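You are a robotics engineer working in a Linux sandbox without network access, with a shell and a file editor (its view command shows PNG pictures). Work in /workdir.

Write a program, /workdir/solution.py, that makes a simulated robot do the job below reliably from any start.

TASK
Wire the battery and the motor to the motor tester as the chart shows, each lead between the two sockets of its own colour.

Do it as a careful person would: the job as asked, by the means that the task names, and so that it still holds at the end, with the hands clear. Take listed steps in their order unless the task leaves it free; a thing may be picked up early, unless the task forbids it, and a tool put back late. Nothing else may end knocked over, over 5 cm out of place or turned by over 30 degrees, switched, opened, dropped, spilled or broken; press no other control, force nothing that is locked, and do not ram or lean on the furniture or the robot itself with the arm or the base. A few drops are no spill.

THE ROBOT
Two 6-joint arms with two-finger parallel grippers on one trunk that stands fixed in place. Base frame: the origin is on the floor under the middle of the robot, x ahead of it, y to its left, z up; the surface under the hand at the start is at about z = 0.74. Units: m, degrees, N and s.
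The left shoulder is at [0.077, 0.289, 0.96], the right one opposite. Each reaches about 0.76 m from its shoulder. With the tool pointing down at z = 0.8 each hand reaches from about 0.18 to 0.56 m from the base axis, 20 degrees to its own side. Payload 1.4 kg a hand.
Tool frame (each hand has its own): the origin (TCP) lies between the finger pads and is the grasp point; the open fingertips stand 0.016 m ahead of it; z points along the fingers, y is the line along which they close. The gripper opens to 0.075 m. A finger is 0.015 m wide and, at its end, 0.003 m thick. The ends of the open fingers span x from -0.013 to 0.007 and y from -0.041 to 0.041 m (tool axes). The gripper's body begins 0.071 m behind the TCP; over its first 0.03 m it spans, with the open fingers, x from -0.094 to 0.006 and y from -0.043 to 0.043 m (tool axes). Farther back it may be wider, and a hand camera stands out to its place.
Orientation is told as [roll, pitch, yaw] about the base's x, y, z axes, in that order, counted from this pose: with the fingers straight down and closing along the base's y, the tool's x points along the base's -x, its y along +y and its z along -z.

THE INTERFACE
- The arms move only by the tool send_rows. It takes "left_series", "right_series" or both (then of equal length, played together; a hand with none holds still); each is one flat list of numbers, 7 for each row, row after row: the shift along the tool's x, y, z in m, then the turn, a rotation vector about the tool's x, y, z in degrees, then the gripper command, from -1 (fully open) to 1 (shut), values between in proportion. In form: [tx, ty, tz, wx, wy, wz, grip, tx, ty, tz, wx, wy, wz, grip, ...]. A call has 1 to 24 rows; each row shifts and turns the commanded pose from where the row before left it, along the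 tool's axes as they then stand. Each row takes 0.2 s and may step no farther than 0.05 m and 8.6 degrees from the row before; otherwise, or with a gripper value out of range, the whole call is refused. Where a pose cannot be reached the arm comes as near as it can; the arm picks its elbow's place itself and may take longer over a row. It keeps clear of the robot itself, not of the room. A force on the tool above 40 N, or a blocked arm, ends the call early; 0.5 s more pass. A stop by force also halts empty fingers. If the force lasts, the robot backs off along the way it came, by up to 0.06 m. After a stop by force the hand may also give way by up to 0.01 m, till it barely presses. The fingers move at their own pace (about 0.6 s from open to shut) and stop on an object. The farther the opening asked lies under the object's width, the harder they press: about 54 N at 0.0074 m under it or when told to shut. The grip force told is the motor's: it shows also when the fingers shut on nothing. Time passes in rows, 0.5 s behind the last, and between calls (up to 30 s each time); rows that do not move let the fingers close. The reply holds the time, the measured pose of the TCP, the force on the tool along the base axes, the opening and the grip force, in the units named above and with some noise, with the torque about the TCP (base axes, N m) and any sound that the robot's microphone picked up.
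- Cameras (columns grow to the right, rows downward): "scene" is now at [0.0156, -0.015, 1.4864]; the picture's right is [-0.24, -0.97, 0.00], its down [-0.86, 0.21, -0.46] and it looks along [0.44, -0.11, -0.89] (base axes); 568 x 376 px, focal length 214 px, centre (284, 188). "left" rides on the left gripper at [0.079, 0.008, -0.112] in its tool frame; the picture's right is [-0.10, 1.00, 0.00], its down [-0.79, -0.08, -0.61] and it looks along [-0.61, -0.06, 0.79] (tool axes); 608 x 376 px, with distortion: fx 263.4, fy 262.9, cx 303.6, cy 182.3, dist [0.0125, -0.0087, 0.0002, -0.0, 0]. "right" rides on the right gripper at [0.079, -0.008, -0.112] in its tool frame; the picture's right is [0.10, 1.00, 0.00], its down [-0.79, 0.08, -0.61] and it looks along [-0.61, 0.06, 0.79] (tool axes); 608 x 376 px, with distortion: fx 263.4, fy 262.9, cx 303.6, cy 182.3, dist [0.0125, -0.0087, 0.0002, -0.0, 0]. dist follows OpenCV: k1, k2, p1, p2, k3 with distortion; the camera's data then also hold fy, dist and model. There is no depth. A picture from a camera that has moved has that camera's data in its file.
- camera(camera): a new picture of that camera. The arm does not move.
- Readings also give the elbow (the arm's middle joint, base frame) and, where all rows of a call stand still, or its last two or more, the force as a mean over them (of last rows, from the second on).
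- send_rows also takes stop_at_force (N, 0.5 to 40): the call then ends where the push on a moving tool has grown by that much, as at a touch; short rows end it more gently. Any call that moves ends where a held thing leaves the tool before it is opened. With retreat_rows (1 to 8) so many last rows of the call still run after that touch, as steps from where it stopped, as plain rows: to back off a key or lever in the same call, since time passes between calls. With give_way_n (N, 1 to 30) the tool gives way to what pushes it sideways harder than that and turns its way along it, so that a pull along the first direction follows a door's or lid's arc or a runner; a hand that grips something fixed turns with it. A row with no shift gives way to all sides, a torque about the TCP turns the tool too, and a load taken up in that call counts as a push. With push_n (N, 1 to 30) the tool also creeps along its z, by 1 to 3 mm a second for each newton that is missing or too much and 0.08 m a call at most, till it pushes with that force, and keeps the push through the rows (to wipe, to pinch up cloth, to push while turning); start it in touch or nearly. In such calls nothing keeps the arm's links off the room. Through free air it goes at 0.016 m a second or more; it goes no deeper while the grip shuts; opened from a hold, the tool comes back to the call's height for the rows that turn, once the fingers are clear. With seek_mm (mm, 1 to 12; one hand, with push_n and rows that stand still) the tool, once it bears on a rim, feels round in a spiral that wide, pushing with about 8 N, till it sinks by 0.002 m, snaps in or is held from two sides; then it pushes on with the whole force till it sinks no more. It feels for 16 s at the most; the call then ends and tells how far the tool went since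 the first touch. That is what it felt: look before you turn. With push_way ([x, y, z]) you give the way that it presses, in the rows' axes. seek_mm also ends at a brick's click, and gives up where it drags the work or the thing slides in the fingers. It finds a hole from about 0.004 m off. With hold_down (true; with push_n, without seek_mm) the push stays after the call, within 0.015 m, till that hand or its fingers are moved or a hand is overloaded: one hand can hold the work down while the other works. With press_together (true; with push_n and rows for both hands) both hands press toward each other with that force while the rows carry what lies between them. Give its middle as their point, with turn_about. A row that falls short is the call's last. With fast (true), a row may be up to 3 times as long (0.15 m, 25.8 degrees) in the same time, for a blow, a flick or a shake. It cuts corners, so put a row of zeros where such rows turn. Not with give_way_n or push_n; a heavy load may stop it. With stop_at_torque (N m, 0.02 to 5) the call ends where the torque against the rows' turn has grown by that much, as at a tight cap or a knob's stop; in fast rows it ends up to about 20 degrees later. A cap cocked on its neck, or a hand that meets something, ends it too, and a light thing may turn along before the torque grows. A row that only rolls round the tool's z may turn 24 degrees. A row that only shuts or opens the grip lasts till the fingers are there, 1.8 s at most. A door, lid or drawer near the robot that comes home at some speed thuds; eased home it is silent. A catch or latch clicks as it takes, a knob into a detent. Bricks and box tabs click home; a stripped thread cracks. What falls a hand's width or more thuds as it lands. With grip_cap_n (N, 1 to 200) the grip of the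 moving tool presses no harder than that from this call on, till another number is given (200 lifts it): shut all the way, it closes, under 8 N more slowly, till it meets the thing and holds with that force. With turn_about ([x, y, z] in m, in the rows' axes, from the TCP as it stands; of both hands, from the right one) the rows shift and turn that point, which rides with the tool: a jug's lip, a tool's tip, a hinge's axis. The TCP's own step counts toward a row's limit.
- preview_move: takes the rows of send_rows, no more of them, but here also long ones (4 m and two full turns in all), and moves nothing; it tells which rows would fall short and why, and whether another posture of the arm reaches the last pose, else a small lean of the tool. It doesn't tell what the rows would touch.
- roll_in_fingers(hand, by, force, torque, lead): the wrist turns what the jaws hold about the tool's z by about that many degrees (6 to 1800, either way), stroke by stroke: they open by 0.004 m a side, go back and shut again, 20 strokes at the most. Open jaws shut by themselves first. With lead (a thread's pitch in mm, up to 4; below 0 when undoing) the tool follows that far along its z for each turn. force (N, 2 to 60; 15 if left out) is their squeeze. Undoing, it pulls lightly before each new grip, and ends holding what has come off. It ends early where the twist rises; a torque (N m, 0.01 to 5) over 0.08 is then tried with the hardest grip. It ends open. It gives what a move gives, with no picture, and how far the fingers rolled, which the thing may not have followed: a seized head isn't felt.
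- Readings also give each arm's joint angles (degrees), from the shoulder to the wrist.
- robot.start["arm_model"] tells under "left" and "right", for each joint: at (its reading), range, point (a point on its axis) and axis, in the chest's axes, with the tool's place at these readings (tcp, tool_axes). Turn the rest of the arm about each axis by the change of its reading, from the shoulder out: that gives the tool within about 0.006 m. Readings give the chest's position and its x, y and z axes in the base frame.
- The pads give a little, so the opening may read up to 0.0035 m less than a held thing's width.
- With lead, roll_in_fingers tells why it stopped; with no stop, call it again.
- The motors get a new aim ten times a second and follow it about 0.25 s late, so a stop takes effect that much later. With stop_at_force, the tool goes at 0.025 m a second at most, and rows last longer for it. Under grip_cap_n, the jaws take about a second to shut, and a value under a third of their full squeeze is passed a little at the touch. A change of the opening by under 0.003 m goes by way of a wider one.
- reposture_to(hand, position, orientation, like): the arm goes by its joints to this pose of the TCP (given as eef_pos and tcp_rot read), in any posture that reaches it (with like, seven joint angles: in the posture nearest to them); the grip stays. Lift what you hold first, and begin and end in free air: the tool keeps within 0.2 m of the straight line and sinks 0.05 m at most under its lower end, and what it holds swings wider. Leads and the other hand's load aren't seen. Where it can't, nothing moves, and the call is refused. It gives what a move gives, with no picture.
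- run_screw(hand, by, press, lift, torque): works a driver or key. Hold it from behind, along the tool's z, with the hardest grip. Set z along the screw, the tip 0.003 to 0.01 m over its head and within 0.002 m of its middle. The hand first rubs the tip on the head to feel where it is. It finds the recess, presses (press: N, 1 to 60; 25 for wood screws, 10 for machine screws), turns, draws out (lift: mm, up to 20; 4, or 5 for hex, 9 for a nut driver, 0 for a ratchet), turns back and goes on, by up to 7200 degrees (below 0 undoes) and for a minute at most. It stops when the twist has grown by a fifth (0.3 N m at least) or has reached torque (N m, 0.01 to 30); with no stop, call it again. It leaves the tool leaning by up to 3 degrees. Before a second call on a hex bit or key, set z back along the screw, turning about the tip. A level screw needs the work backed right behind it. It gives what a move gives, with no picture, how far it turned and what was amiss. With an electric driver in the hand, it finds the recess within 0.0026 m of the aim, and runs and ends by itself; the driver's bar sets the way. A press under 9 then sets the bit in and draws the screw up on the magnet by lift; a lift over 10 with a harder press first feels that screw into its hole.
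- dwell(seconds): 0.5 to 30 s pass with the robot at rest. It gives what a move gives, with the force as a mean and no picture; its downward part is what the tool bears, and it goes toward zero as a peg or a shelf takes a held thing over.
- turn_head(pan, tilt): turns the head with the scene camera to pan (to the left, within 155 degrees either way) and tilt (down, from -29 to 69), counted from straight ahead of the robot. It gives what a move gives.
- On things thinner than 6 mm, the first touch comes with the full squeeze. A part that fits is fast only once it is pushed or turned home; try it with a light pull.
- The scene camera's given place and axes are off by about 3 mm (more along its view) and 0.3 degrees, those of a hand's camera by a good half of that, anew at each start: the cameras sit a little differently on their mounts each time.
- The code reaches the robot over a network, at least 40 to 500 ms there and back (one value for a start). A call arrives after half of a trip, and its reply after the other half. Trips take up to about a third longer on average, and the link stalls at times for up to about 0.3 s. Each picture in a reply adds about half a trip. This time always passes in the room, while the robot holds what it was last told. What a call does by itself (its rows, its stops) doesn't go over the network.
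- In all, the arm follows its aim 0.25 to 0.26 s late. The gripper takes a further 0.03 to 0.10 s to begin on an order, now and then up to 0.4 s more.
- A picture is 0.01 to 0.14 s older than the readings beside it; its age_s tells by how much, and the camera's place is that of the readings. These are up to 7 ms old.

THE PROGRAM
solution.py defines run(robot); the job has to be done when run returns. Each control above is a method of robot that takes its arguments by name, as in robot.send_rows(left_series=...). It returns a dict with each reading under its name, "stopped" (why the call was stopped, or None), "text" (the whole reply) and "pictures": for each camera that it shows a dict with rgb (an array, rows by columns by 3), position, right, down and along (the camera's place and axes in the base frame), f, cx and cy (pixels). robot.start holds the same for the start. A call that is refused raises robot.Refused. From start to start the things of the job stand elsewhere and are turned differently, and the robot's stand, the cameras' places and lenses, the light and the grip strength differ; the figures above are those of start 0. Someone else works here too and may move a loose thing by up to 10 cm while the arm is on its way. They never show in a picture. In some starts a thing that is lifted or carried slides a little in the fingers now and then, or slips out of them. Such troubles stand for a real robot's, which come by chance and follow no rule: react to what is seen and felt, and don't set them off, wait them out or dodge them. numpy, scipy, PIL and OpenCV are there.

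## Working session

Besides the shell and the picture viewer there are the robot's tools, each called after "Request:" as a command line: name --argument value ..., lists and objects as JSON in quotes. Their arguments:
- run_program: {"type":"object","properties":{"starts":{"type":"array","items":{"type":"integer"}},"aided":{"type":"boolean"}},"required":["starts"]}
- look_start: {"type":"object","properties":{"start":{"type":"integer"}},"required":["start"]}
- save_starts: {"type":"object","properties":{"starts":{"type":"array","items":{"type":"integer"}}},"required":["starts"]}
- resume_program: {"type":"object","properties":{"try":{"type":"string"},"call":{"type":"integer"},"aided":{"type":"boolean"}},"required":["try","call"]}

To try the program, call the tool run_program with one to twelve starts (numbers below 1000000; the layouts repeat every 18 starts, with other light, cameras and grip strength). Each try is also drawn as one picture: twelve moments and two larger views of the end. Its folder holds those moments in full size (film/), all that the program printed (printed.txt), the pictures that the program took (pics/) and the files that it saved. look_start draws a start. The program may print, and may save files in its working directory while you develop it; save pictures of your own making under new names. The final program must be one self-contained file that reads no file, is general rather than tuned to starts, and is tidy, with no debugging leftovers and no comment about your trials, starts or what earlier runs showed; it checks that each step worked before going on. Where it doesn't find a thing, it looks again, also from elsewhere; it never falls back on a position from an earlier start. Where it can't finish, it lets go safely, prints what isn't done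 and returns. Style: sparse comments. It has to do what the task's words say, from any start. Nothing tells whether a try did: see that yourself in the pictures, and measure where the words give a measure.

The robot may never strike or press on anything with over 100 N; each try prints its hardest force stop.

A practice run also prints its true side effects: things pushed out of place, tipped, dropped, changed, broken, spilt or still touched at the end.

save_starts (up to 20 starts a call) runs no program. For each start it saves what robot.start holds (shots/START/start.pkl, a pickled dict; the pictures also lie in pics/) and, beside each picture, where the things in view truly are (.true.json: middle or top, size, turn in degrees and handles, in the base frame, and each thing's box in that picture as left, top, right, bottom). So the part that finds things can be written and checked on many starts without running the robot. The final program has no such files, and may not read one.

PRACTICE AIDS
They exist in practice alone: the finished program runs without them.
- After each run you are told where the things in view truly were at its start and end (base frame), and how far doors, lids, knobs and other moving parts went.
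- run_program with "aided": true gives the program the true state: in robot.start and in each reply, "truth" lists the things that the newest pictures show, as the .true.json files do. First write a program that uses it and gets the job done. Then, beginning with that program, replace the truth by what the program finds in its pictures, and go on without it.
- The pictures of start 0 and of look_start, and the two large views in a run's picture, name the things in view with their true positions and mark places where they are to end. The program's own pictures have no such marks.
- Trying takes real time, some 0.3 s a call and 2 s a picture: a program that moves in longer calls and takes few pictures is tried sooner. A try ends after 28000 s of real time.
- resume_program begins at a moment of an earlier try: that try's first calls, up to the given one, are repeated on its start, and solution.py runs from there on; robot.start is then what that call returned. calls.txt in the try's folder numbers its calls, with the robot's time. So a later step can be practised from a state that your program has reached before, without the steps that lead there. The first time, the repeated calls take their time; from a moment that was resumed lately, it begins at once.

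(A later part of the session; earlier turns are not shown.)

```bash
cd /workdir; sed -n 1,340p src/e_job.py
```

```text
Plan = namedtuple('Plan', 'cost arm plug lean backward device spot')
LEANS = rad([20, 26, 32])
HOVER = 0.045
CARRY_LEVEL = TABLE + 0.062
SNAG = 9
PAD_GIVE = rad(0.15)  # a held plug tips by so much for each newton of push


def grip_pose(plug, lean, height=0.0, at=GRIP_AT, backward=False):
    """The hand astride a plug, its lowest fingertips beside the point at, that high over the table."""
    tilt = plug[4] * ramp(plug[4], rad(4), rad(10))
    hand = hand_pose(np.zeros(3), plug[3] + np.pi * backward, lean + (tilt if backward else -tilt))
    at = at + (lean - LEANS[0]) * 0.01
    tip = plug_pose(plug).along(REAR + FRONT - at if backward else at).p
    return hand.shifted(np.r_[tip[:2], TABLE + height] - hand(FINGERTIP))


def tip_height(hand):
    return hand(FINGERTIP)[2] - TABLE


def flat_distance(a, b):
    return np.linalg.norm(a[:2] - b[:2])


class Planner:
    """Chooses which plug goes next, by which hand and where."""

    def __init__(self, scene, arms):
        self.scene, self.arms = scene, arms
        self.active = None
        self.troubles = []
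        self.setbacks = Counter()
        self.overviews = []

    def ease(self, arm, plug, lean, backward=False):
        """The joint margin for gripping a lying plug; below zero where that cannot be done."""
        low, high = (grip_pose(plug, lean, height, backward=backward) for height in (0, HOVER))
        return -1 if self.scene.bumps(low) else min(arm.margin(low), arm.margin(high))

    def socket_ease(self, arm, socket, lean):
        return arm.margin(grip_pose(plug_values(self.scene.seated(*socket)), lean, SOCKET_Z - PLUG_Z)) - 5

    def hand_for(self, socket):
        """The arm and the lean that reach a plug in this socket best."""
        return max(((arm, lean) for arm in self.arms for lean in LEANS),
                   key=lambda way: min(25, self.socket_ease(way[0], socket, way[1])) - 30 * way[1] + (way[0] is self.active))

    def trouble(self, values):
        return sum(flat_distance(values, place) < 0.012 for place in self.troubles)

    def covered(self, point):
        """How surely a finished lead hangs over that point."""
        return max([self.scene.exposure(point, c) for c in COLOURS if not self.scene.empty(c)], default=0)

    def crowding(self, spot):
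        return max(view.clutter(view.camera(self.scene.belief), finger_room(spot, GRIP_AT)) for view in self.overviews)

    def direct_plans(self, plug):
        for arm in self.arms:
            for lean in LEANS:
                ease = self.ease(arm, plug.values, lean)
                for device in self.scene.empty(plug.colour) if ease > 3 else []:
                    margin = min(ease, self.socket_ease(arm, (device, plug.colour), lean))
                    if margin > 3:
                        cost = 5 * (lean - LEANS[0]) + max(0, 15 - margin) / 10 + 0.2 * (arm is not self.active)
                        yield Plan(cost, arm, plug, lean, False, device, None)

    def free_spots(self, colour):
        """Places to lay a plug of this lead down, best first, as (cost, plug values)."""
        scene, bench, spots = self.scene, self.scene.bench(), []
        for ahead in (-0.09, -0.12, -0.15, -0.18):
            for left in np.arange(-0.264, 0.27, 0.024):
                for yaw in rad([0, 35, -35, 70, -70]):
                    spot = np.r_[bench([ahead, left, 0])[:2], PLUG_Z, yaw, 0]
                    rear = plug_pose(spot).along(BOOT).p
                    ways = [flat_distance(rear, scene.socket(device, colour).along(-0.04).p)
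                            for device in scene.empty(colour) + scene.full(colour)]
                    if rear[0] > 0.27 and (ways[1] < 0.19 or not scene.full(colour)):
                        spots.append((8 * ways[0] + abs(yaw) + 10 * self.crowding(spot) + self.covered(spot[:3])
                                      + self.trouble(spot), spot))
        return sorted(spots, key=lambda s: s[0])

    def relay_plan(self, plug):
        """A way to lay a plug down where it can be taken up again for its socket."""
        grips = [(arm, lean, backward) for backward in (False, True) for lean in rad([20, 8, 30, -4]) for arm in self.arms
                 if self.ease(arm, plug.values, lean, backward) > 2]
        halfway = None
        for cost, spot in self.free_spots(plug.colour) if grips else []:
            for arm, lean, backward in grips:
                if self.ease(arm, spot, lean, backward) > 4:
                    plan = Plan(cost, arm, plug, lean, backward, None, spot)
                    if any(p.cost < 1.5 for p in self.direct_plans(plug._replace(values=spot))):
                        return plan
                    halfway = halfway or plan
                    break
        return halfway

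    def order_costs(self, colours):
        """For each lead, how many more loose plugs end under finished leads or are dragged along if it goes first."""
        scene, harm = self.scene, {}
        for a, b in product(colours, colours):
            harm[a, b] = sum(scene.exposure(plug.values[:3], a) for plug in scene.loose[b])
            if (b, a) in scene.layers:
                ways = [abs(plug.values[1] - scene.socket(device, a).p[1]) for plug in scene.loose[a] for device in scene.empty(a)]
                harm[a, b] += 3 * ramp(np.mean(ways or [0.15]), 0.05, 0.18)
        costs = dict.fromkeys(colours, np.inf)
        for order in permutations(colours):
            costs[order[0]] = min(costs[order[0]], sum(harm[pair] for pair in combinations(order, 2)))
        return {colour: cost - min(costs.values()) for colour, cost in costs.items()}

    def twin_cost(self, plug, socket):
        """Carrying a plug drags the lead's other plug along, which should stay easy to take."""
        goal = self.scene.seated(*socket).p
        for twin in self.scene.loose[plug.colour]:
            if twin is not plug:
                way, aside = goal - plug.values[:3], (twin.values - plug.values)[1]
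                end = twin.values[:3] + way * [0.1 + 0.4 * ramp(abs(way[1]), 0.06, 0.01), 0.15, 0]
                end = goal + (end - goal) * min(1, 0.19 / flat_distance(end, goal))
                return (2.5 * self.scene.overhang(end, self.scene.filled | {socket}) + self.covered(end)
                        + 0.8 * ramp(np.sign(aside) * way[1], 0, 0.04))
        return 0

    def choose(self, colours):
        """The next plan, or the colour of a lead that must first be found or freed."""
        scene, options = self.scene, []
        for colour, order in self.order_costs(colours).items():
            base = 1.5 * order - 4 * bool(scene.full(colour)) + 0.5 * self.setbacks[colour]
            options.append((base + 5.5, colour))
            for plug in scene.loose[colour]:
                cost = base + 8 * plug.crowding + 5 * plug.cover + 3 * (1 - plug.quality) + 2 * self.trouble(plug.values)
                plans = list(self.direct_plans(plug))
                for plan in plans:
                    socket = plan.device, colour
                    way = flat_distance(scene.socket(*socket).p, plug.values)
                    options.append((cost + plan.cost + self.twin_cost(plug, socket) + 3 * way, plan))
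                if not plans:
                    options.append((cost + 2.5, plug))
        for _, option in sorted(options, key=lambda o: o[0]):
            option = self.relay_plan(option) if isinstance(option, Plug) else option
            if option:
                return option


class Job:
    def __init__(self, robot):
        self.belief = Belief()
        self.scene = Scene(self.belief)
        self.sounds = Counter()
        self.arms = [Arm(robot, side, self.belief, self.sounds) for side in ('left', 'right')]
        self.planner = Planner(self.scene, self.arms)
        self.snapped = set()
        self.last_seen = {}
        self.searches = Counter()

    # Looking round

    def park(self, arm):
        arm.travel(hand_pose([0.27, 0.33 * arm.sign, 0.96], 0, rad(10)))

    def use(self, arm):
        if self.planner.active is not arm:
            self.park(self.arms[arm is self.arms[0]])
            self.planner.active = arm

    def arm_near(self, point):
        active = self.planner.active
        return active if active.sign * point[1] > -0.06 else self.arms[active is self.arms[0]]

    def look_down(self, arm, point, yaw=0.0, level=0.9, width=OPENING):
        """Looks down on the table round a point, from as near as the arm gets."""
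        self.use(arm)
        shoulder = arm.chain.points[1, :2]
        way = point[:2] - 0.03 * np.array([np.cos(yaw), np.sin(yaw)]) - shoulder
        way *= np.clip(np.linalg.norm(way), 0.2, 0.44) / np.linalg.norm(way)
        x, y = shoulder + way
        arm.travel(hand_pose([max(x, 0.25), y, level], yaw, rad(np.interp(x, (0.26, 0.33), (-8, 8)))), width)
        return self.scene.look(arm)

    def overview(self, arm, point, yaw=0.0, level=0.9):
        view = self.look_down(arm, point, yaw, level)
        self.scene.scan(view, self.scene.unfinished())
        self.scene.layers |= view.crossings(view.camera(self.belief), self.scene.unfinished(), self.scene.bench().p[0] - 0.02)
        self.planner.overviews = self.planner.overviews[-1:] + [view]
        self.last_seen.update({colour: plugs[0].values[:3] for colour, plugs in self.scene.loose.items() if plugs})
        return view

    def calibrate(self, arm):
        for x, y in ((0.29, 0.11), (0.27, 0.2), (0.31, 0.03)):
            arm.travel(hand_pose([x, y * arm.sign, 0.845], 0, 0), FULL_OPEN)
            if arm.look().sight_fingers():
                break

    def survey(self):
        """Finds the three devices and the leads. True if the devices were found."""
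        scene, fresh, done = self.scene, list(self.arms), []
        for x, y, z, lean in ((0.34, 0.06, 0.91, 28), (0.40, 0.16, 0.86, 32), (0.30, -0.04, 0.88, 30), (0.46, 0.08, 0.9, 24)):
            for arm in sorted(set(self.arms) - set(done), key=lambda arm: (arm is not self.planner.active, arm.side)):
                self.use(arm)
                if arm in fresh:
                    self.calibrate(fresh.pop(0))
                arm.travel(hand_pose([x, y * arm.sign, z], 0, rad(lean)))
                scene.spot_devices(scene.look(arm, 45))
                if all(device in self.belief for device in PANELS):
                    point = scene.bench()([-0.11, 0.12 * arm.sign, 0])
                    if point[0] > 0.33:
                        self.overview(arm, np.array([0.28, point[1]]), level=0.91)
                    self.overview(arm, point, level=0.92)
                    done.append(arm)
        return bool(done)

    def unlatched(self):
        """How many plugs are in sockets without having snapped in, going by the sounds."""
        return len(self.scene.filled) - self.sounds['snap'] + self.sounds['pop']

    def depths(self, sockets):
        """How deep the pins are in these sockets, 0 for a plug that is gone. A doubtful one is seen twice."""
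        scene, seen = self.scene, {socket: [] for socket in sockets}
        for socket, (ahead, left, yaw) in product(sockets, ((0.01, 0, 0), (-0.02, 0.03, -20), (-0.02, -0.03, 20))):
            if len(seen[socket]) < 2 and max(seen[socket], default=0) < 0.013:
                point = scene.socket(*socket)([ahead, left, 0])
                view = self.look_down(self.arm_near(point), point, rad(yaw), 0.875, FULL_OPEN)
                for other in sockets:
                    depth = scene.depth_seen(view, *other) if flat_distance(scene.socket(*other).p, point) < 0.1 else None
                    seen[other] += [] if depth is None else [depth]
        return {socket: np.mean([d for d in depths if d] or [0]) for socket, depths in seen.items() if depths}

    def inspect(self, sockets):
        """Looks whether these sockets hold their plugs, and pushes home those that are not fast."""
        scene, depths = self.scene, self.depths(sockets)
        for socket, depth in depths.items():
            if depth == 0:
                self.strike(socket)
            else:
                scene.filled.add(socket)
        for socket in sorted(scene.filled & set(sockets), key=lambda s: (s in self.snapped, depths.get(s, 0.013), s)):
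            depth = depths.get(socket, PIN)
            if self.unlatched() > 0 or depth < 0.0123:
                arm, lean = self.straddle(socket, depth)
                self.push_again(arm, lean, socket, depth)
                self.let_go(arm)

    def strike(self, socket):
        """Notes that this socket is empty."""
        if socket in self.scene.filled:
            self.last_seen[socket[1]] = self.scene.socket(*socket).along(-0.07).p
        self.scene.filled.discard(socket)
        self.snapped.discard(socket)

    # Picking up

    def follow(self, view, colour, guess=None):
        """Refines the place of the plug under the hand. False if it is not there."""
        if guess is not None:
            self.belief.put('plug', guess, [0.01, 0.01, 0.002, 0.2, 0.04 + 0.15 * abs(guess[4])])
        fit, quality = view.fit_plug(self.belief, [view.arm.side, 'plug'], lying, colour, (5, 3, 2), on_table)
        if quality > 0.45:
            self.belief.accept(fit)
        return quality > 0.45

    def touch_table(self, arm, pose):
        """Lowers the fingertips till they touch. Gives how far over the expected table that was."""
        arm.nudge((pose.shifted(UP * 0.012), 0.002))
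        for force in (4, 6):
            arm.go((pose.shifted(UP * -0.005), 0.002), stop_at_force=force)
            miss = tip_height(arm.pose())
            if miss < 0.002:
                break
        if miss < 0.007:
            self.belief.loosen(arm.side, np.r_[np.full(6, abs(miss) * (abs(miss) > 0.003)), np.zeros(9)])
            self.belief.accept(self.belief.solve([arm.side], lambda v: np.array([tip_height(arm.pose(v)) / 0.0008])))
        return miss

    def pick_up(self, plan):
        arm, colour, scene, belief = plan.arm, plan.plug.colour, self.scene, self.belief

        def astride(height, at):
            return grip_pose(belief['plug'], plan.lean, height, at, plan.backward)

        def crowding(at):
            turned = plug_values(lying(belief) @ Pose([REAR + FRONT, 0, 0], axes(np.pi))) if plan.backward else belief['plug']
            return view.clutter(view.camera(belief), finger_room(turned, at), belief['plug'])

        self.use(arm)
        arm.travel(grip_pose(plan.plug.values, plan.lean, HOVER, backward=plan.backward))
        view = scene.look(arm)
        scene.scan(view, [colour], 0.58)
        near = [p for p in scene.loose[colour] if flat_distance(p.values, plan.plug.values) < 0.02
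                and abs(wrap(p.values[3] - plan.plug.values[3])) < rad(20)]
        plug = min(near, key=lambda p: flat_distance(p.values, plan.plug.values), default=None)
        if plug is None or not self.follow(view, colour, plug.values):
            return False
        at = min(LANDINGS, key=lambda at: crowding(at) + 5 * abs(at - GRIP_AT))
        allowed = 0.08 + 0.07 * max(1, self.planner.trouble(plug.values))
        if crowding(at) > allowed or scene.bumps(astride(0, at)):
            return False
        for attempt in range(3):
            arm.go((astride(0.018, at), 0.004))
            view = scene.look(arm)
            if not self.follow(view, colour, belief['plug'] if attempt else None) or crowding(at) > allowed + 0.06:
                return False
            miss = abs(self.touch_table(arm, astride(0, at)))
            if not 0.003 < miss < 0.007:
                break
        if miss > 0.003:
            return False
        held = plug_values(Pose(np.zeros(3), DOWN) @ arm.pose().inv() @ lying(belief))
        held[1], held[3] = 0, np.pi * plan.backward
        belief.put('held', held, [0.0012, 0.0004, 0.0008, 0.015, 0.025])
        if self.close_on(arm) and self.watch(arm, colour) > 0.35:
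            scene.loose[colour] = [p for p in scene.loose[colour] if p is not plug]
            scene.layers = {pair for pair in scene.layers if colour not in pair}
            return True
        self.let_go(arm)
        return False

    def close_on(self, arm):
        """Feels softly first, so that no cable gets the full squeeze. True if the width is a plug's."""
        arm.move_fingers(0, 8)
        if not 0.0103 < arm.width < 0.0133:
            return False
        arm.move_fingers(0)
        return self.holds(arm)

    @staticmethod
    def holds(arm):
        return 0.009 < arm.width < 0.0125

    def watch(self, arm, colour, socket=None, touching=False):
        """Measures the held plug anew and tells how well it fits. Before a socket's ring, only small shifts show."""
        belief, view = self.belief, self.scene.look(arm)
        camera, hand = view.camera(belief), view.hand(belief)
        view.holding = True
        if socket:
            view.hide(camera.pixels(socket(circle(RING + 0.001, 12))))

        def ends(pose):
            return camera.pixels(pose([[REAR, 0, 0], [TIP, 0, 0]]))
```

```bash
cd /workdir; sed -n 341,680p src/e_job.py; cat dev.py; cat ev.sh
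```

```text
        before = hand @ in_hand(belief)
        best, moved = view.plug_edges(camera, before, colour, 2.5).quality(camera, before) + 0.15, 0
        loose = [0.002, 0.0003, 0.002, 0.02, 0.06]
        for slide, sink, tilt in ((0, 0, 0), (0, 4, 0), (0, -4, 0), (-10, 0, 0), (0, 0, 10), (0, 0, -10)):
            if socket or best > 0.95:
                break
            belief.put('slid', belief['held'] + [slide * 1e-3, 0, -sink * 1e-3, 0, rad(tilt)], loose)
            fit, quality = view.fit_plug(belief, ['slid'], lambda v: hand @ in_hand(v, 'slid'), colour)
            if quality > max(best, 0.45):
                best, slid = quality + 0.05, fit.values['slid']
                moved = abs(ends(hand @ in_hand(fit.values, 'slid')) - ends(before)).max()
        if moved > 1.5:
            belief.put('held', slid, loose)
        elif touching:
            belief.loosen('held', [0.001, 0, 0.0007, 0, 0.01])

        def place(values):
            return view.hand(values) @ in_hand(values)

        def contact(values):
            return [socket.inv()(place(values).along(TIP).p)[0] / 0.0006] if touching else []

        fit, quality = view.fit_plug(belief, [arm.side, 'held'], place, colour, (2.5, 2), contact)
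        if quality > 0.35:
            belief.accept(fit)
        return quality

    # Carrying

    def bring(self, arm, plug, step=0.02):
        """Takes the held plug to this pose. False if it slips out or is held back, as by a hooked lead."""
        goal, left = plug @ in_hand(self.belief).inv(), np.inf
        while not arm.cross_to(goal, step, stop_at_force=SNAG) and self.holds(arm):
            before, left = left, np.dot(arm.pose().apart(goal), (1, 0.05))
            if left > before - 0.015:
                return False
        return self.holds(arm)

    def carry(self, arm, goal):
        """Draws the held plug out from under whatever lies on its pin and takes it over goal."""
        back = self.held(arm).along(-0.018).shifted(UP * 0.012)
        self.bring(arm, back, 0.006)
        return all(self.holds(arm) and self.bring(arm, pose.raised(CARRY_LEVEL)) for pose in (self.held(arm), goal))

    def held(self, arm):
        return arm.pose() @ in_hand(self.belief)

    def lay_down(self, arm, spot):
        hand = spot @ in_hand(self.belief).inv()
        arm.go((hand.shifted(UP * (0.014 - tip_height(hand))), 0.008), stop_at_force=SNAG)
        arm.go((hand.shifted(UP * (0.002 - tip_height(hand))), 0.003), stop_at_force=4)
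        self.let_go(arm)

    def put_aside(self, arm, colour, near):
        """Lays the held plug down at a free place near that point, to be gripped afresh."""
        if self.holds(arm):
            ahead = self.scene.bench().inv()(self.held(arm).p)[0]
            if ahead > -0.06:
                self.bring(arm, self.held(arm).shifted(-self.scene.bench().R[:, 0] * min(0.03, ahead + 0.06)), 0.012)
            spots = sorted(self.planner.free_spots(colour), key=lambda s: s[0] + 20 * flat_distance(s[1], near))
            reached = (plug_pose(spot) for _, spot in spots if arm.margin(plug_pose(spot) @ in_hand(self.belief).inv()) > 4)
            spot = next(reached, self.held(arm))
            if self.bring(arm, self.held(arm).raised(CARRY_LEVEL)) and self.bring(arm, spot.raised(CARRY_LEVEL)):
                return self.lay_down(arm, spot)
        if self.holds(arm):
            return self.lay_down(arm, self.held(arm))
        self.let_go(arm)

    def let_go(self, arm):
        """The fingers open wide only above the neighbours, so that a wedged plug drops out."""
        arm.move_fingers(OPENING)
        hand = arm.pose()
        arm.go((hand.shifted(-0.018 * hand.R[:, 2]), 0.005))
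        arm.move_fingers(0.042)

    # Plugging in

    def push(self, arm, socket, depth, force, tilt=0.0, step=0.005):
        """Presses the pin toward this depth, the hand kept in line with the hole. Gives the depth reached."""
        plug = (socket @ Pose(np.zeros(3), axes(0, tilt - PAD_GIVE * force))).along(depth - TIP)
        hand, push = plug @ in_hand(self.belief).inv(), force * socket.R[:, 0]
        arm.press(hand, np.r_[push, np.cross(plug.p - hand.p, push)], step)
        return self.pin_tip(arm, socket)[0] - 0.0004 * force

    def pin_tip(self, arm, socket):
        return socket.inv()(self.held(arm).along(TIP).p)

    def push_home(self, arm, name, socket):
        """Pushes in several ways until the plug snaps in, then to the very end, and eases off. Gives the pin's depth."""
        snaps = self.sounds['snap']
        for force, tilt in ((13, 0), (15, -2.5), (17, 0.5), (3, 0), (16, -1.5)):
            depth = self.push(arm, socket, PIN, force, rad(tilt))
            if self.sounds['snap'] > snaps:
                self.push(arm, socket, PIN, 16, rad(-1))
                depth = PIN
                break
            if depth < 0.003 or not self.holds(arm):
                break
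        depth = self.push(arm, socket, np.clip(depth, 0, PIN), 0, step=0.008)
        if self.sounds['snap'] > snaps:
            self.snapped.add(name)
        return depth

    def astride_socket(self, name, lean, depth, height=0.0):
        plug = plug_values(self.scene.socket(*name).along(depth - TIP))
        return grip_pose(plug, lean, SOCKET_Z - PLUG_Z + height, GRIP_AT - 0.002)

    def straddle(self, name, depth):
        """Brings open fingers round a plug in its socket. Gives the arm and its lean."""
        arm, lean = self.planner.hand_for(name)
        self.use(arm)
        arm.travel(self.astride_socket(name, lean, depth, 0.025))
        self.scene.look(arm)
        arm.nudge((self.astride_socket(name, lean, depth, 0.004), 0.003), stop_at_force=10)
        return arm, lean

    def grip_in_socket(self, arm, lean, name, depth):
        self.scene.look(arm)
        arm.nudge((self.astride_socket(name, lean, depth), 0.002))
        held = plug_values(Pose(np.zeros(3), DOWN) @ arm.pose().inv() @ self.scene.socket(*name).along(depth - TIP))
        self.belief.put('held', held * [1, 0, 1, 0, 1], [0.0012, 0.0004, 0.0008, 0.015, 0.025])
        return self.close_on(arm)

    def push_again(self, arm, lean, name, depth):
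        """A plug that is let go lines up with its hole, so it goes home more easily from a new grip."""
        for _ in range(2):
            arm.move_fingers(OPENING)
            if self.grip_in_socket(arm, lean, name, min(depth, 0.012)):
                self.push_home(arm, name, self.scene.socket(*name))
            elif arm.width < 0.007:
                return self.strike(name)
            if name in self.snapped:
                return
            depth = PIN

    def plug_in(self, arm, name):
        """With the plug held over the place before its socket. True if it ends in the socket."""
        def socket(aside=(0, 0)):
            pose = self.scene.socket(*name)
            return Pose(pose(np.r_[0, aside]), pose.R)

        def hand_at(depth, aside=(0, 0)):
            return socket(aside).along(depth - TIP) @ in_hand(self.belief).inv()

        for attempt, aside in enumerate(1e-3 * np.array([[0, 0], [0, 0], [0, -3], [0, 3], [3, 0], [-3, 0]])):
            before = socket((0, -0.004)).along(-0.028 - 0.01 * (attempt % 3) - TIP)
            if not self.bring(arm, before, 0.005) or self.watch(arm, name[1]) < 0.35:
                return False
            if name[0] not in self.scene.located:
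                continue
            lean = np.arcsin(hand_at(0).R[:, 2] @ socket().R[:, 0])
            if not rad(9) < lean < rad(42) or arm.margin(hand_at(PIN)) < 1 or self.scene.bumps(hand_at(0.0045)):
                return False
            for depth in (-0.007, -0.004, -0.004):
                arm.nudge((hand_at(depth, aside), 0.003))
                self.watch(arm, name[1], socket())
                if np.linalg.norm(self.pin_tip(arm, socket(aside))[1:]) < 0.0015:
                    break
            arm.nudge((hand_at(-0.002, aside), 0.002))
            if self.push(arm, socket(aside), 0.007, 4, step=0.002) > 0.0035:
                depth = self.push_home(arm, name, socket(aside / 2))
                if depth > 0.008 and self.holds(arm):
                    self.scene.filled.add(name)
                    if name not in self.snapped:
                        self.push_again(arm, np.clip(lean, rad(18), rad(32)), name, depth - 0.002)
                    return True
                self.snapped.discard(name)
                self.push(arm, socket(), -0.002, -8 * (depth > 0.004))
            elif self.holds(arm):
                self.watch(arm, name[1], socket(), touching=True)
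            arm.go((hand_at(-0.014), 0.004))
        return False

    def deliver(self, arm, name):
        if self.holds(arm) and self.plug_in(arm, name):
            self.let_go(arm)
            return True
        self.put_aside(arm, name[1], self.scene.socket(*name).along(-0.07).p)
        return False

    def carry_out(self, plan):
        arm, colour, scene, planner = plan.arm, plan.plug.colour, self.scene, self.planner
        goal = scene.seated(plan.device, colour).along(-0.045) if plan.device else plug_pose(plan.spot)
        planner.troubles.append(plan.plug.values)
        planner.setbacks[colour] += 1
        if not self.pick_up(plan):
            if arm.width < 0.03 and tip_height(arm.pose()) > 0.008:
                return
        elif not self.carry(arm, goal):
            self.put_aside(arm, colour, plan.plug.values)
        elif plan.device is None:
            planner.setbacks[colour] -= 1
            self.lay_down(arm, goal)
        elif self.deliver(arm, (plan.device, colour)):
            planner.troubles.pop()
            planner.setbacks[colour] = 0
        self.look_for_rest(arm, colour)

    def look_for_rest(self, arm, colour):
        if self.scene.unfinished():
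            here = arm.pose().p[:2] - [0.07, 0]
            ends = [plug.values[:2] for plug in self.scene.loose[colour]] or [self.scene.bench().along(-0.1).p[:2]]
            way = np.mean(ends, 0) - here
            self.overview(arm, here + way * min(0.6, 0.15 / np.linalg.norm(way)))

    # Freeing covered plugs

    def recover(self, colour):
        """Looks for a lead's plugs from new places; where that does not help, draws the lead into the open."""
        scene, planner, bench = self.scene, self.planner, self.scene.bench()
        planner.setbacks[colour] += 1
        self.searches[colour] += 1
        k = self.searches[colour]
        point = self.last_seen.get(colour, bench.along(-0.1).p)
        if scene.full(colour):
            point = (point + scene.socket(scene.full(colour)[0], colour).along(-0.12).p) / 2
        if k % 4 in (0, 3) or colour not in self.last_seen:
            point = bench([(-0.09, -0.17, -0.05)[k % 3], (0.1, -0.1, -0.26, 0.26, 0.0)[k % 5], 0])
        arm = self.arm_near(point)
        known = [plug.values for plug in scene.loose[colour]]
        view = self.overview(arm, point, rad((0, -40, 25, -65)[k % 4]) * arm.sign, 0.875)
        if any(plug.crowding < 0.15 and planner.trouble(plug.values) < 2 for plug in scene.loose[colour]):
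            return
        if k % 2 and not known:
            return
        if scene.full(colour):
            self.inspect([socket for socket in SOCKETS if socket[1] == colour])
            if len(scene.full(colour)) == 1:
                self.draw_out((scene.full(colour)[0], colour))
        else:
            self.tug(view, colour)

    def draw_out(self, name):
        """Unplugs a lead's first plug, lifts the whole lead clear, and lays it out anew on the way back in."""
        scene, colour = self.scene, name[1]
        arm, lean = self.straddle(name, PIN)
        if not self.grip_in_socket(arm, lean, name, PIN):
            return self.let_go(arm)
        socket = scene.socket(*name)
        if not any(self.push(arm, socket, 0.004, force, step=0.004) < 0.002 for force in (-7, -10, -13)):
            self.push(arm, socket, PIN, 0)
            self.push_home(arm, name, socket)
            return self.let_go(arm)
        self.strike(name)
        scene.loose[colour] = []
        arm.go((socket.along(-0.07) @ in_hand(self.belief).inv(), 0.008))
        spots = [socket([ahead, left, 0]) for ahead in (-0.11, -0.14, -0.17, -0.19) for left in np.arange(-0.16, 0.17, 0.02)
                 if np.hypot(ahead + 0.04, left) < 0.17]
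        spot = min(spots, key=lambda p: 3 * self.planner.covered(p) + 5 * self.planner.crowding(np.r_[p[:2], PLUG_Z, 0, 0])
                   + 2 * self.planner.trouble(p) - 5 * abs(p[1] - socket.p[1]) + 40 * max(0, 0.31 - p[0]) + 20 * max(0, -0.26 - scene.bench().inv()(p)[1]))
        self.planner.troubles += [spot + [x, y, 0] for x in (-0.03, 0, 0.03) for y in (-0.02, 0, 0.02)]
        side = np.sign(spot[1] - socket.p[1])
        stops = [(socket.along(-0.17).p, 0.08), (spot + [0.03, 0, 0], 0.33), (spot + [0.03, 0, 0], 0.27),
                 (spot + [0.0, -0.08 * side, 0], 0.15), (socket.along(-0.07).p, CARRY_LEVEL - TABLE)]
        for point, height in stops:
            self.bring(arm, Pose(np.r_[max(point[0], 0.32), point[1], TABLE + height], socket.R))
        self.deliver(arm, name)
        self.last_seen[colour] = spot
        self.overview(arm, spot)

    def tug(self, view, colour):
        """Pinches a loose lead's cable lightly at a free place and draws it away from the panels."""
        scene, planner = self.scene, self.planner
        rears = [plug_pose(plug.values).along(-0.055).p for plug in scene.loose[colour]] or [scene.bench().along(-0.15).p]

        def pieces(view):
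            return view.cable_pieces(view.camera(self.belief), colour, scene.bench().p[0] - 0.04)

        def astride(piece, height):
            return grip_pose(piece, rad(10), height, -0.004)

        options = [(min(flat_distance(piece, rear) for rear in rears) + 0.02 * abs(piece[3]) + 0.05 * planner.trouble(piece)
                    + 0.01 * (arm is not planner.active), arm, piece) for piece in pieces(view) for arm in self.arms]
        for _, arm, piece in sorted(options, key=lambda o: o[0]):
            if planner.ease(arm, piece, rad(10)) > 6:
                break
        else:
            return
        planner.troubles.append(piece)
        self.use(arm)
        arm.travel(astride(piece, 0.03))
        near = [p for p in pieces(scene.look(arm)) if flat_distance(p, piece) < 0.02 and abs(p[3] - piece[3]) < rad(35)]
        piece = min(near, key=lambda p: flat_distance(p, piece), default=None)
        if piece is None or self.touch_table(arm, astride(piece, 0)) > 0.007:
            return
        arm.move_fingers(0.0035)
        ends = [piece + np.r_[0.08 * np.cos(a), 0.08 * np.sin(a), 0, 0, 0] for a in rad(np.arange(75, 290, 15))]
        ends = [end for end in ends if end[0] > 0.26 and arm.margin(astride(end, 0.012)) > 3]
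        if ends and arm.width < 0.006:
            end = min(ends, key=lambda end: planner.covered(end[:3]) + 5 * planner.crowding(end)
                      - 20 * min(flat_distance(end, rear) for rear in rears) + 10 * end[0])
            arm.go((astride(piece, 0.012), 0.004), (astride(end, 0.012), 0.008), (astride(end, 0.004), 0.004), stop_at_force=SNAG)
            scene.loose[colour] = []
        self.let_go(arm)
        self.overview(arm, (piece[:2] + arm.pose().p[:2]) / 2 + [0.04, 0])

    # The whole job

    def work(self):
        scene = self.scene
        if not self.survey():
            return
        checked, doubts = False, 0
        for _ in range(80):
            if self.unlatched() > doubts or not (scene.unfinished() or checked):
                self.inspect([socket for socket in SOCKETS if socket in scene.filled])
                checked, doubts = True, self.unlatched()
            elif not scene.unfinished():
                return
            else:
                step = self.planner.choose(scene.unfinished())
                if isinstance(step, Plan):
                    self.carry_out(step)
                else:
                    self.recover(step)
                checked, doubts = False, min(doubts, self.unlatched())

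    def finish(self):
        for arm in self.arms:
            if arm.grip == 1:
                self.lay_down(arm, self.held(arm))
            self.park(arm)
        for device, colour in SOCKETS:
            if (device, colour) not in self.scene.filled:
                print(f'Not done: the {colour} lead is not plugged into the {device}.')
        if self.unlatched() > 0:
            print(f'Not sure: {self.unlatched()} of the plugs in the sockets did not snap in.')


def run(robot):
    job = Job(robot)
    try:
        job.work()
    except robot.Refused as refusal:
        print('Stopped, a move was refused:', refusal)
    job.finish()


# ---- development hooks
import pickle as _pk, time as _tm, traceback as _tb
np.set_printoptions(precision=4, suppress=True, linewidth=220)
_LOG=[];_TXT=[];_ST={'calls':0,'truth':None,'t':0,'job':None}
import os as _os
_OUT=open('trace.txt','w');_os.makedirs('log',exist_ok=True)
import builtins as _bi
def print(*a):
    _bi.print(*a,file=_OUT,flush=True)
    if str(a[0]).startswith(('END','Not ','Stopped')):_bi.print(*a)
def _mm(v): return np.round(np.asarray(v)*1000,1)
def _pv(v): return '(%.0f %.0f %.1f y%.0f p%.1f)'%(v[0]*1e3,v[1]*1e3,v[2]*1e3,np.degrees(v[3]),np.degrees(v[4]))
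def _truth(colour=None):
    T=_ST['truth'] or []
    return ' '.join('%s[%.0f %.0f %.0f y%.0f t%.0f]'%(t['name'][:3],*(np.array(t['centre'])*1e3),t['yaw']+90,t['tilt']) for t in T if 'plug' in t['name'] and (colour is None or colour in t['name']))
class _Robot:
    def __init__(s,r): _ST['Refused']=r.Refused;s._r=r;s.start=r.start;s.Refused=r.Refused;_ST['truth']=r.start.get('truth')
    def __getattr__(s,n):
        f=getattr(s._r,n)
        def call(**k):
            r=f(**k);_ST['calls']+=1
            if r.get('truth') is not None:_ST['truth']=r['truth']
            if n=='send_rows':
                side='left' if 'left_series' in k else 'right'
                _ST['F']=r[side+'_force'];_ST['t']=r['time_s']
                extra=[l for l in r['text'].split('\n') if not l.startswith(('time_s','left_','right_','chest','head',"left joints","right joints",'stops so far')) and 'as much as was asked' not in l]
                _TXT.append((_ST['calls'],k,r['text']))
                if extra or np.linalg.norm(r[side+'_force'])>22:print('      #%d'%_ST['calls'],side,extra,r[side+'_force'])
            return r
        return call
_look=Arm.look
def _l(self):
    v=_look(self);j=_ST['job']
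    _LOG.append(dict(side=self.side,pic={k:x for k,x in v.picture.items()},q=v.q,width=v.width,call=_ST['calls'],mean=self.belief.mean.copy(),cov=self.belief.cov.astype(np.float64),index=dict(self.belief.index),filled=set(j.scene.filled),truth=_ST['truth'],balance=self.balance,where=[f.name for f in _tb.extract_stack()[-5:-1]]))
    _LOG[-1]['pic']['rgb']=cv2.imencode('.png',v.picture['rgb'])[1]
    _pk.dump(_LOG[-1],open('log/%04d.pkl'%(len(_LOG)-1),'wb'));_LOG[-1]=None
    return v
Arm.look=_l
def _wrap(cls,name,before=None,after=None):
    f=getattr(cls,name)
    def g(self,*a,**k):
        if before:before(self,*a,**k)
        r=f(self,*a,**k)
        if after:after(self,r,*a,**k)
        return r
    setattr(cls,name,g)
def _n(): return '#%d p%d'%(_ST['calls'],len(_LOG)-1)
_wrap(Job,'survey',after=lambda s,r:print(_n(),'survey',r,{d:s.belief[d] for d in PANELS if d in s.belief}))
_wrap(Scene,'scan',after=lambda s,r,v,cs,*a,**k:print('   ',_n(),'scan',v.arm.side,' '.join('%s(%.0f %.0f y%.0f%s q%.2f c%.2f v%.2f)'%(c[:3],p.values[0]*1e3,p.values[1]*1e3,np.degrees(p.values[3]),' p%.0f'%np.degrees(p.values[4]) if p.values[4]>0.1 else '',p.quality,p.crowding,p.cover) for c in cs for p in s.loose[c])))
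_wrap(Job,'carry_out',before=lambda s,p:print(_n(),'t=%.0f PLAN'%_ST['t'],p.arm.side,p.plug.colour,_pv(p.plug.values),'lean %.0f'%np.degrees(p.lean),'back' if p.backward else '',p.device,'' if p.spot is None else 'RELAY '+_pv(p.spot),'cost %.1f'%p.cost,_truth(p.plug.colour)))
_wrap(Job,'follow',after=lambda s,r,v,c,*a:print('   ',_n(),'follow',r,_pv(s.belief['plug'])))
_wrap(Job,'close_on',before=lambda s,arm,*a:_ST.update(h=tip_height(arm.pose())),after=lambda s,r,arm:print('   ',_n(),'close',r,'h %.1f'%(_ST['h']*1e3),'w %.1f'%(arm.width*1e3)))
_wrap(Job,'pick_up',after=lambda s,r,p:r or print('   ',_n(),'PICK FAILED h %.1f'%(tip_height(p.arm.pose())*1e3),_truth(p.plug.colour)))
_wrap(Job,'watch',after=lambda s,r,arm,c,*a,**k:print('   ',_n(),'watch','TOUCH' if k else 'near' if a else 'far','q%.2f'%r,_pv(s.belief['held']),'w %.1f'%(arm.width*1e3),'world',_pv(plug_values(arm.pose()@in_hand(s.belief))),_truth(c)))
_wrap(Job,'push',before=lambda s,arm,so,*a,**k:_ST.update(tip=s.pin_tip(arm,so)),after=lambda s,r,arm,so,d,F,*a,**k:print('   ',_n(),'push',F,'from',_mm(_ST['tip']),'depth %.1f'%(r*1e3),_mm(s.pin_tip(arm,so)),_ST['F']))
_wrap(Job,'plug_in',after=lambda s,r,arm,n:print('   ',_n(),('IN' if n in s.snapped else 'IN WITHOUT SNAP') if r else 'PLUG_IN FAILED',n,_truth(n[1])))
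_wrap(Job,'recover',before=lambda s,c:print(_n(),'t=%.0f RECOVER'%_ST['t'],c,_truth(c)))
_wrap(Job,'tug',before=lambda s,v,c:print(_n(),'TUG',c,_truth(c)),after=lambda s,r,v,c:print(_n(),'tug done',c,_truth(c)))
_wrap(Job,'draw_out',before=lambda s,n:print(_n(),'DRAW_OUT',n,_truth(n[1])),after=lambda s,r,n:print(_n(),'draw done',_truth(n[1])))
_wrap(Job,'inspect',before=lambda s,n:print(_n(),'t=%.0f INSPECT'%_ST['t'],len(n)))
_wrap(Scene,'depth_seen',after=lambda s,r,v,d,c:r is None or print('   ',_n(),'depth',d,c,'%.1f'%(r*1e3)))
_wrap(Job,'touch_table',after=lambda s,r,arm,p:abs(r)<0.003 or print('   ',_n(),'TOUCH HIGH %.1f'%(r*1e3)))
_wrap(Job,'put_aside',before=lambda s,arm,c,n:print('   ',_n(),'ASIDE',c))
_wrap(Job,'bring',after=lambda s,r,arm,*a:r or print('   ',_n(),'BRING FAILED w %.1f'%(arm.width*1e3)))
_wrap(Job,'push_again',before=lambda s,arm,l,n,d:print('   ',_n(),'AGAIN',n,'%.1f'%(d*1e3),s.unlatched()))
_wrap(View,'crossings',after=lambda s,r,*a:r and print('   ',_n(),'layers',r))
_wrap(View,'sight_fingers',after=lambda s,r:print('   ',_n(),'fingers',r,_mm(s.arm.belief[s.arm.side][12:])))
_wrap(Arm,'move_fingers',after=lambda s,r,w,f=200:f<200 and print('   ',_n(),'soft w %.1f'%(s.width*1e3)))
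def _cap(s,*a):
    if _ST['t']>_CAP: raise _ST['Refused']('time cap')
_CAP=1700
_wrap(Planner,'choose',before=_cap)
_init=Job.__init__
def _i(self,robot): _ST['job']=self;_init(self,robot)
Job.__init__=_i
_run=run
def run(robot):
    t=_tm.time();c=_tm.process_time()
    try:_run(_Robot(robot))
    finally:
        import sys as _sy
        _pk.dump(dict(n=len(_LOG),txt=_TXT,start={k:v for k,v in robot.start.items()}),open('log.pkl','wb'))
        print('END calls',_ST['calls'],'pictures',len(_LOG),'filled',len(_ST['job'].scene.filled),'real %.0f cpu %.0f'%(_tm.time()-t,_tm.process_time()-c))
#!/bin/bash
# key events of a run
grep -E "PLAN|FAILED|RECOVER|TUG|DRAW_OUT|INSPECT|ASIDE|AGAIN|TOUCH HIGH|WITHOUT|reach|stop|pop|thud|close False" runs/$1/trace.txt | sed -E 's/ 74[0-9]\.[0-9] / /; s/cost [0-9.]+//; s/ +/ /g' | cut -c1-${2:-150}
```

```bash
cd /workdir; sed -n 122,156p src/b_vision.py
```

```text
class Outline(namedtuple('Outline', 'points normals seen weights')):
    """Edge points found in a picture for the points of a model."""

    def misses(self, camera, pose):
        return ((camera.pixels(pose(self.points)) - self.seen) * self.normals).sum(1)

    def residuals(self, camera, pose):
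        miss = self.misses(camera, pose)
        return self.weights * (miss - 0.5 * (miss @ self.weights) / (self.weights.sum() + 1e-9)) / 0.8

    def quality(self, camera, pose):
        return self.weights @ (abs(self.misses(camera, pose)) < 1.3) / max(len(self.weights), 12)


class View:
    """One picture of a hand's camera with the readings that belong to it."""

    def __init__(self, arm, picture):
        self.arm, self.picture, self.q = arm, picture, arm.q
        self.read = Camera(picture).pose @ arm.mount.inv()
        arm.balance = white_balance(picture['rgb'], arm.balance)
        self.image = (picture['rgb'] * arm.balance[0]).astype(np.float32)
        self.maps = colour_maps(self.image, arm.balance[1])
        self.free = np.ones(self.image.shape[:2], np.float32)
        self.width = arm.width
        own = self.own_camera(arm.belief)
        for sign in (1, -1):
            for piece in FINGER:
                self.hide(own.pixels((piece + [0, arm.width / 2, 0]) * [1, sign, 1]))
        self.hide(own.pixels(GRIPPER_BODY))
        self.past_fingers = self.free.copy()
        self.holding = False
        self.cached = None, None
```

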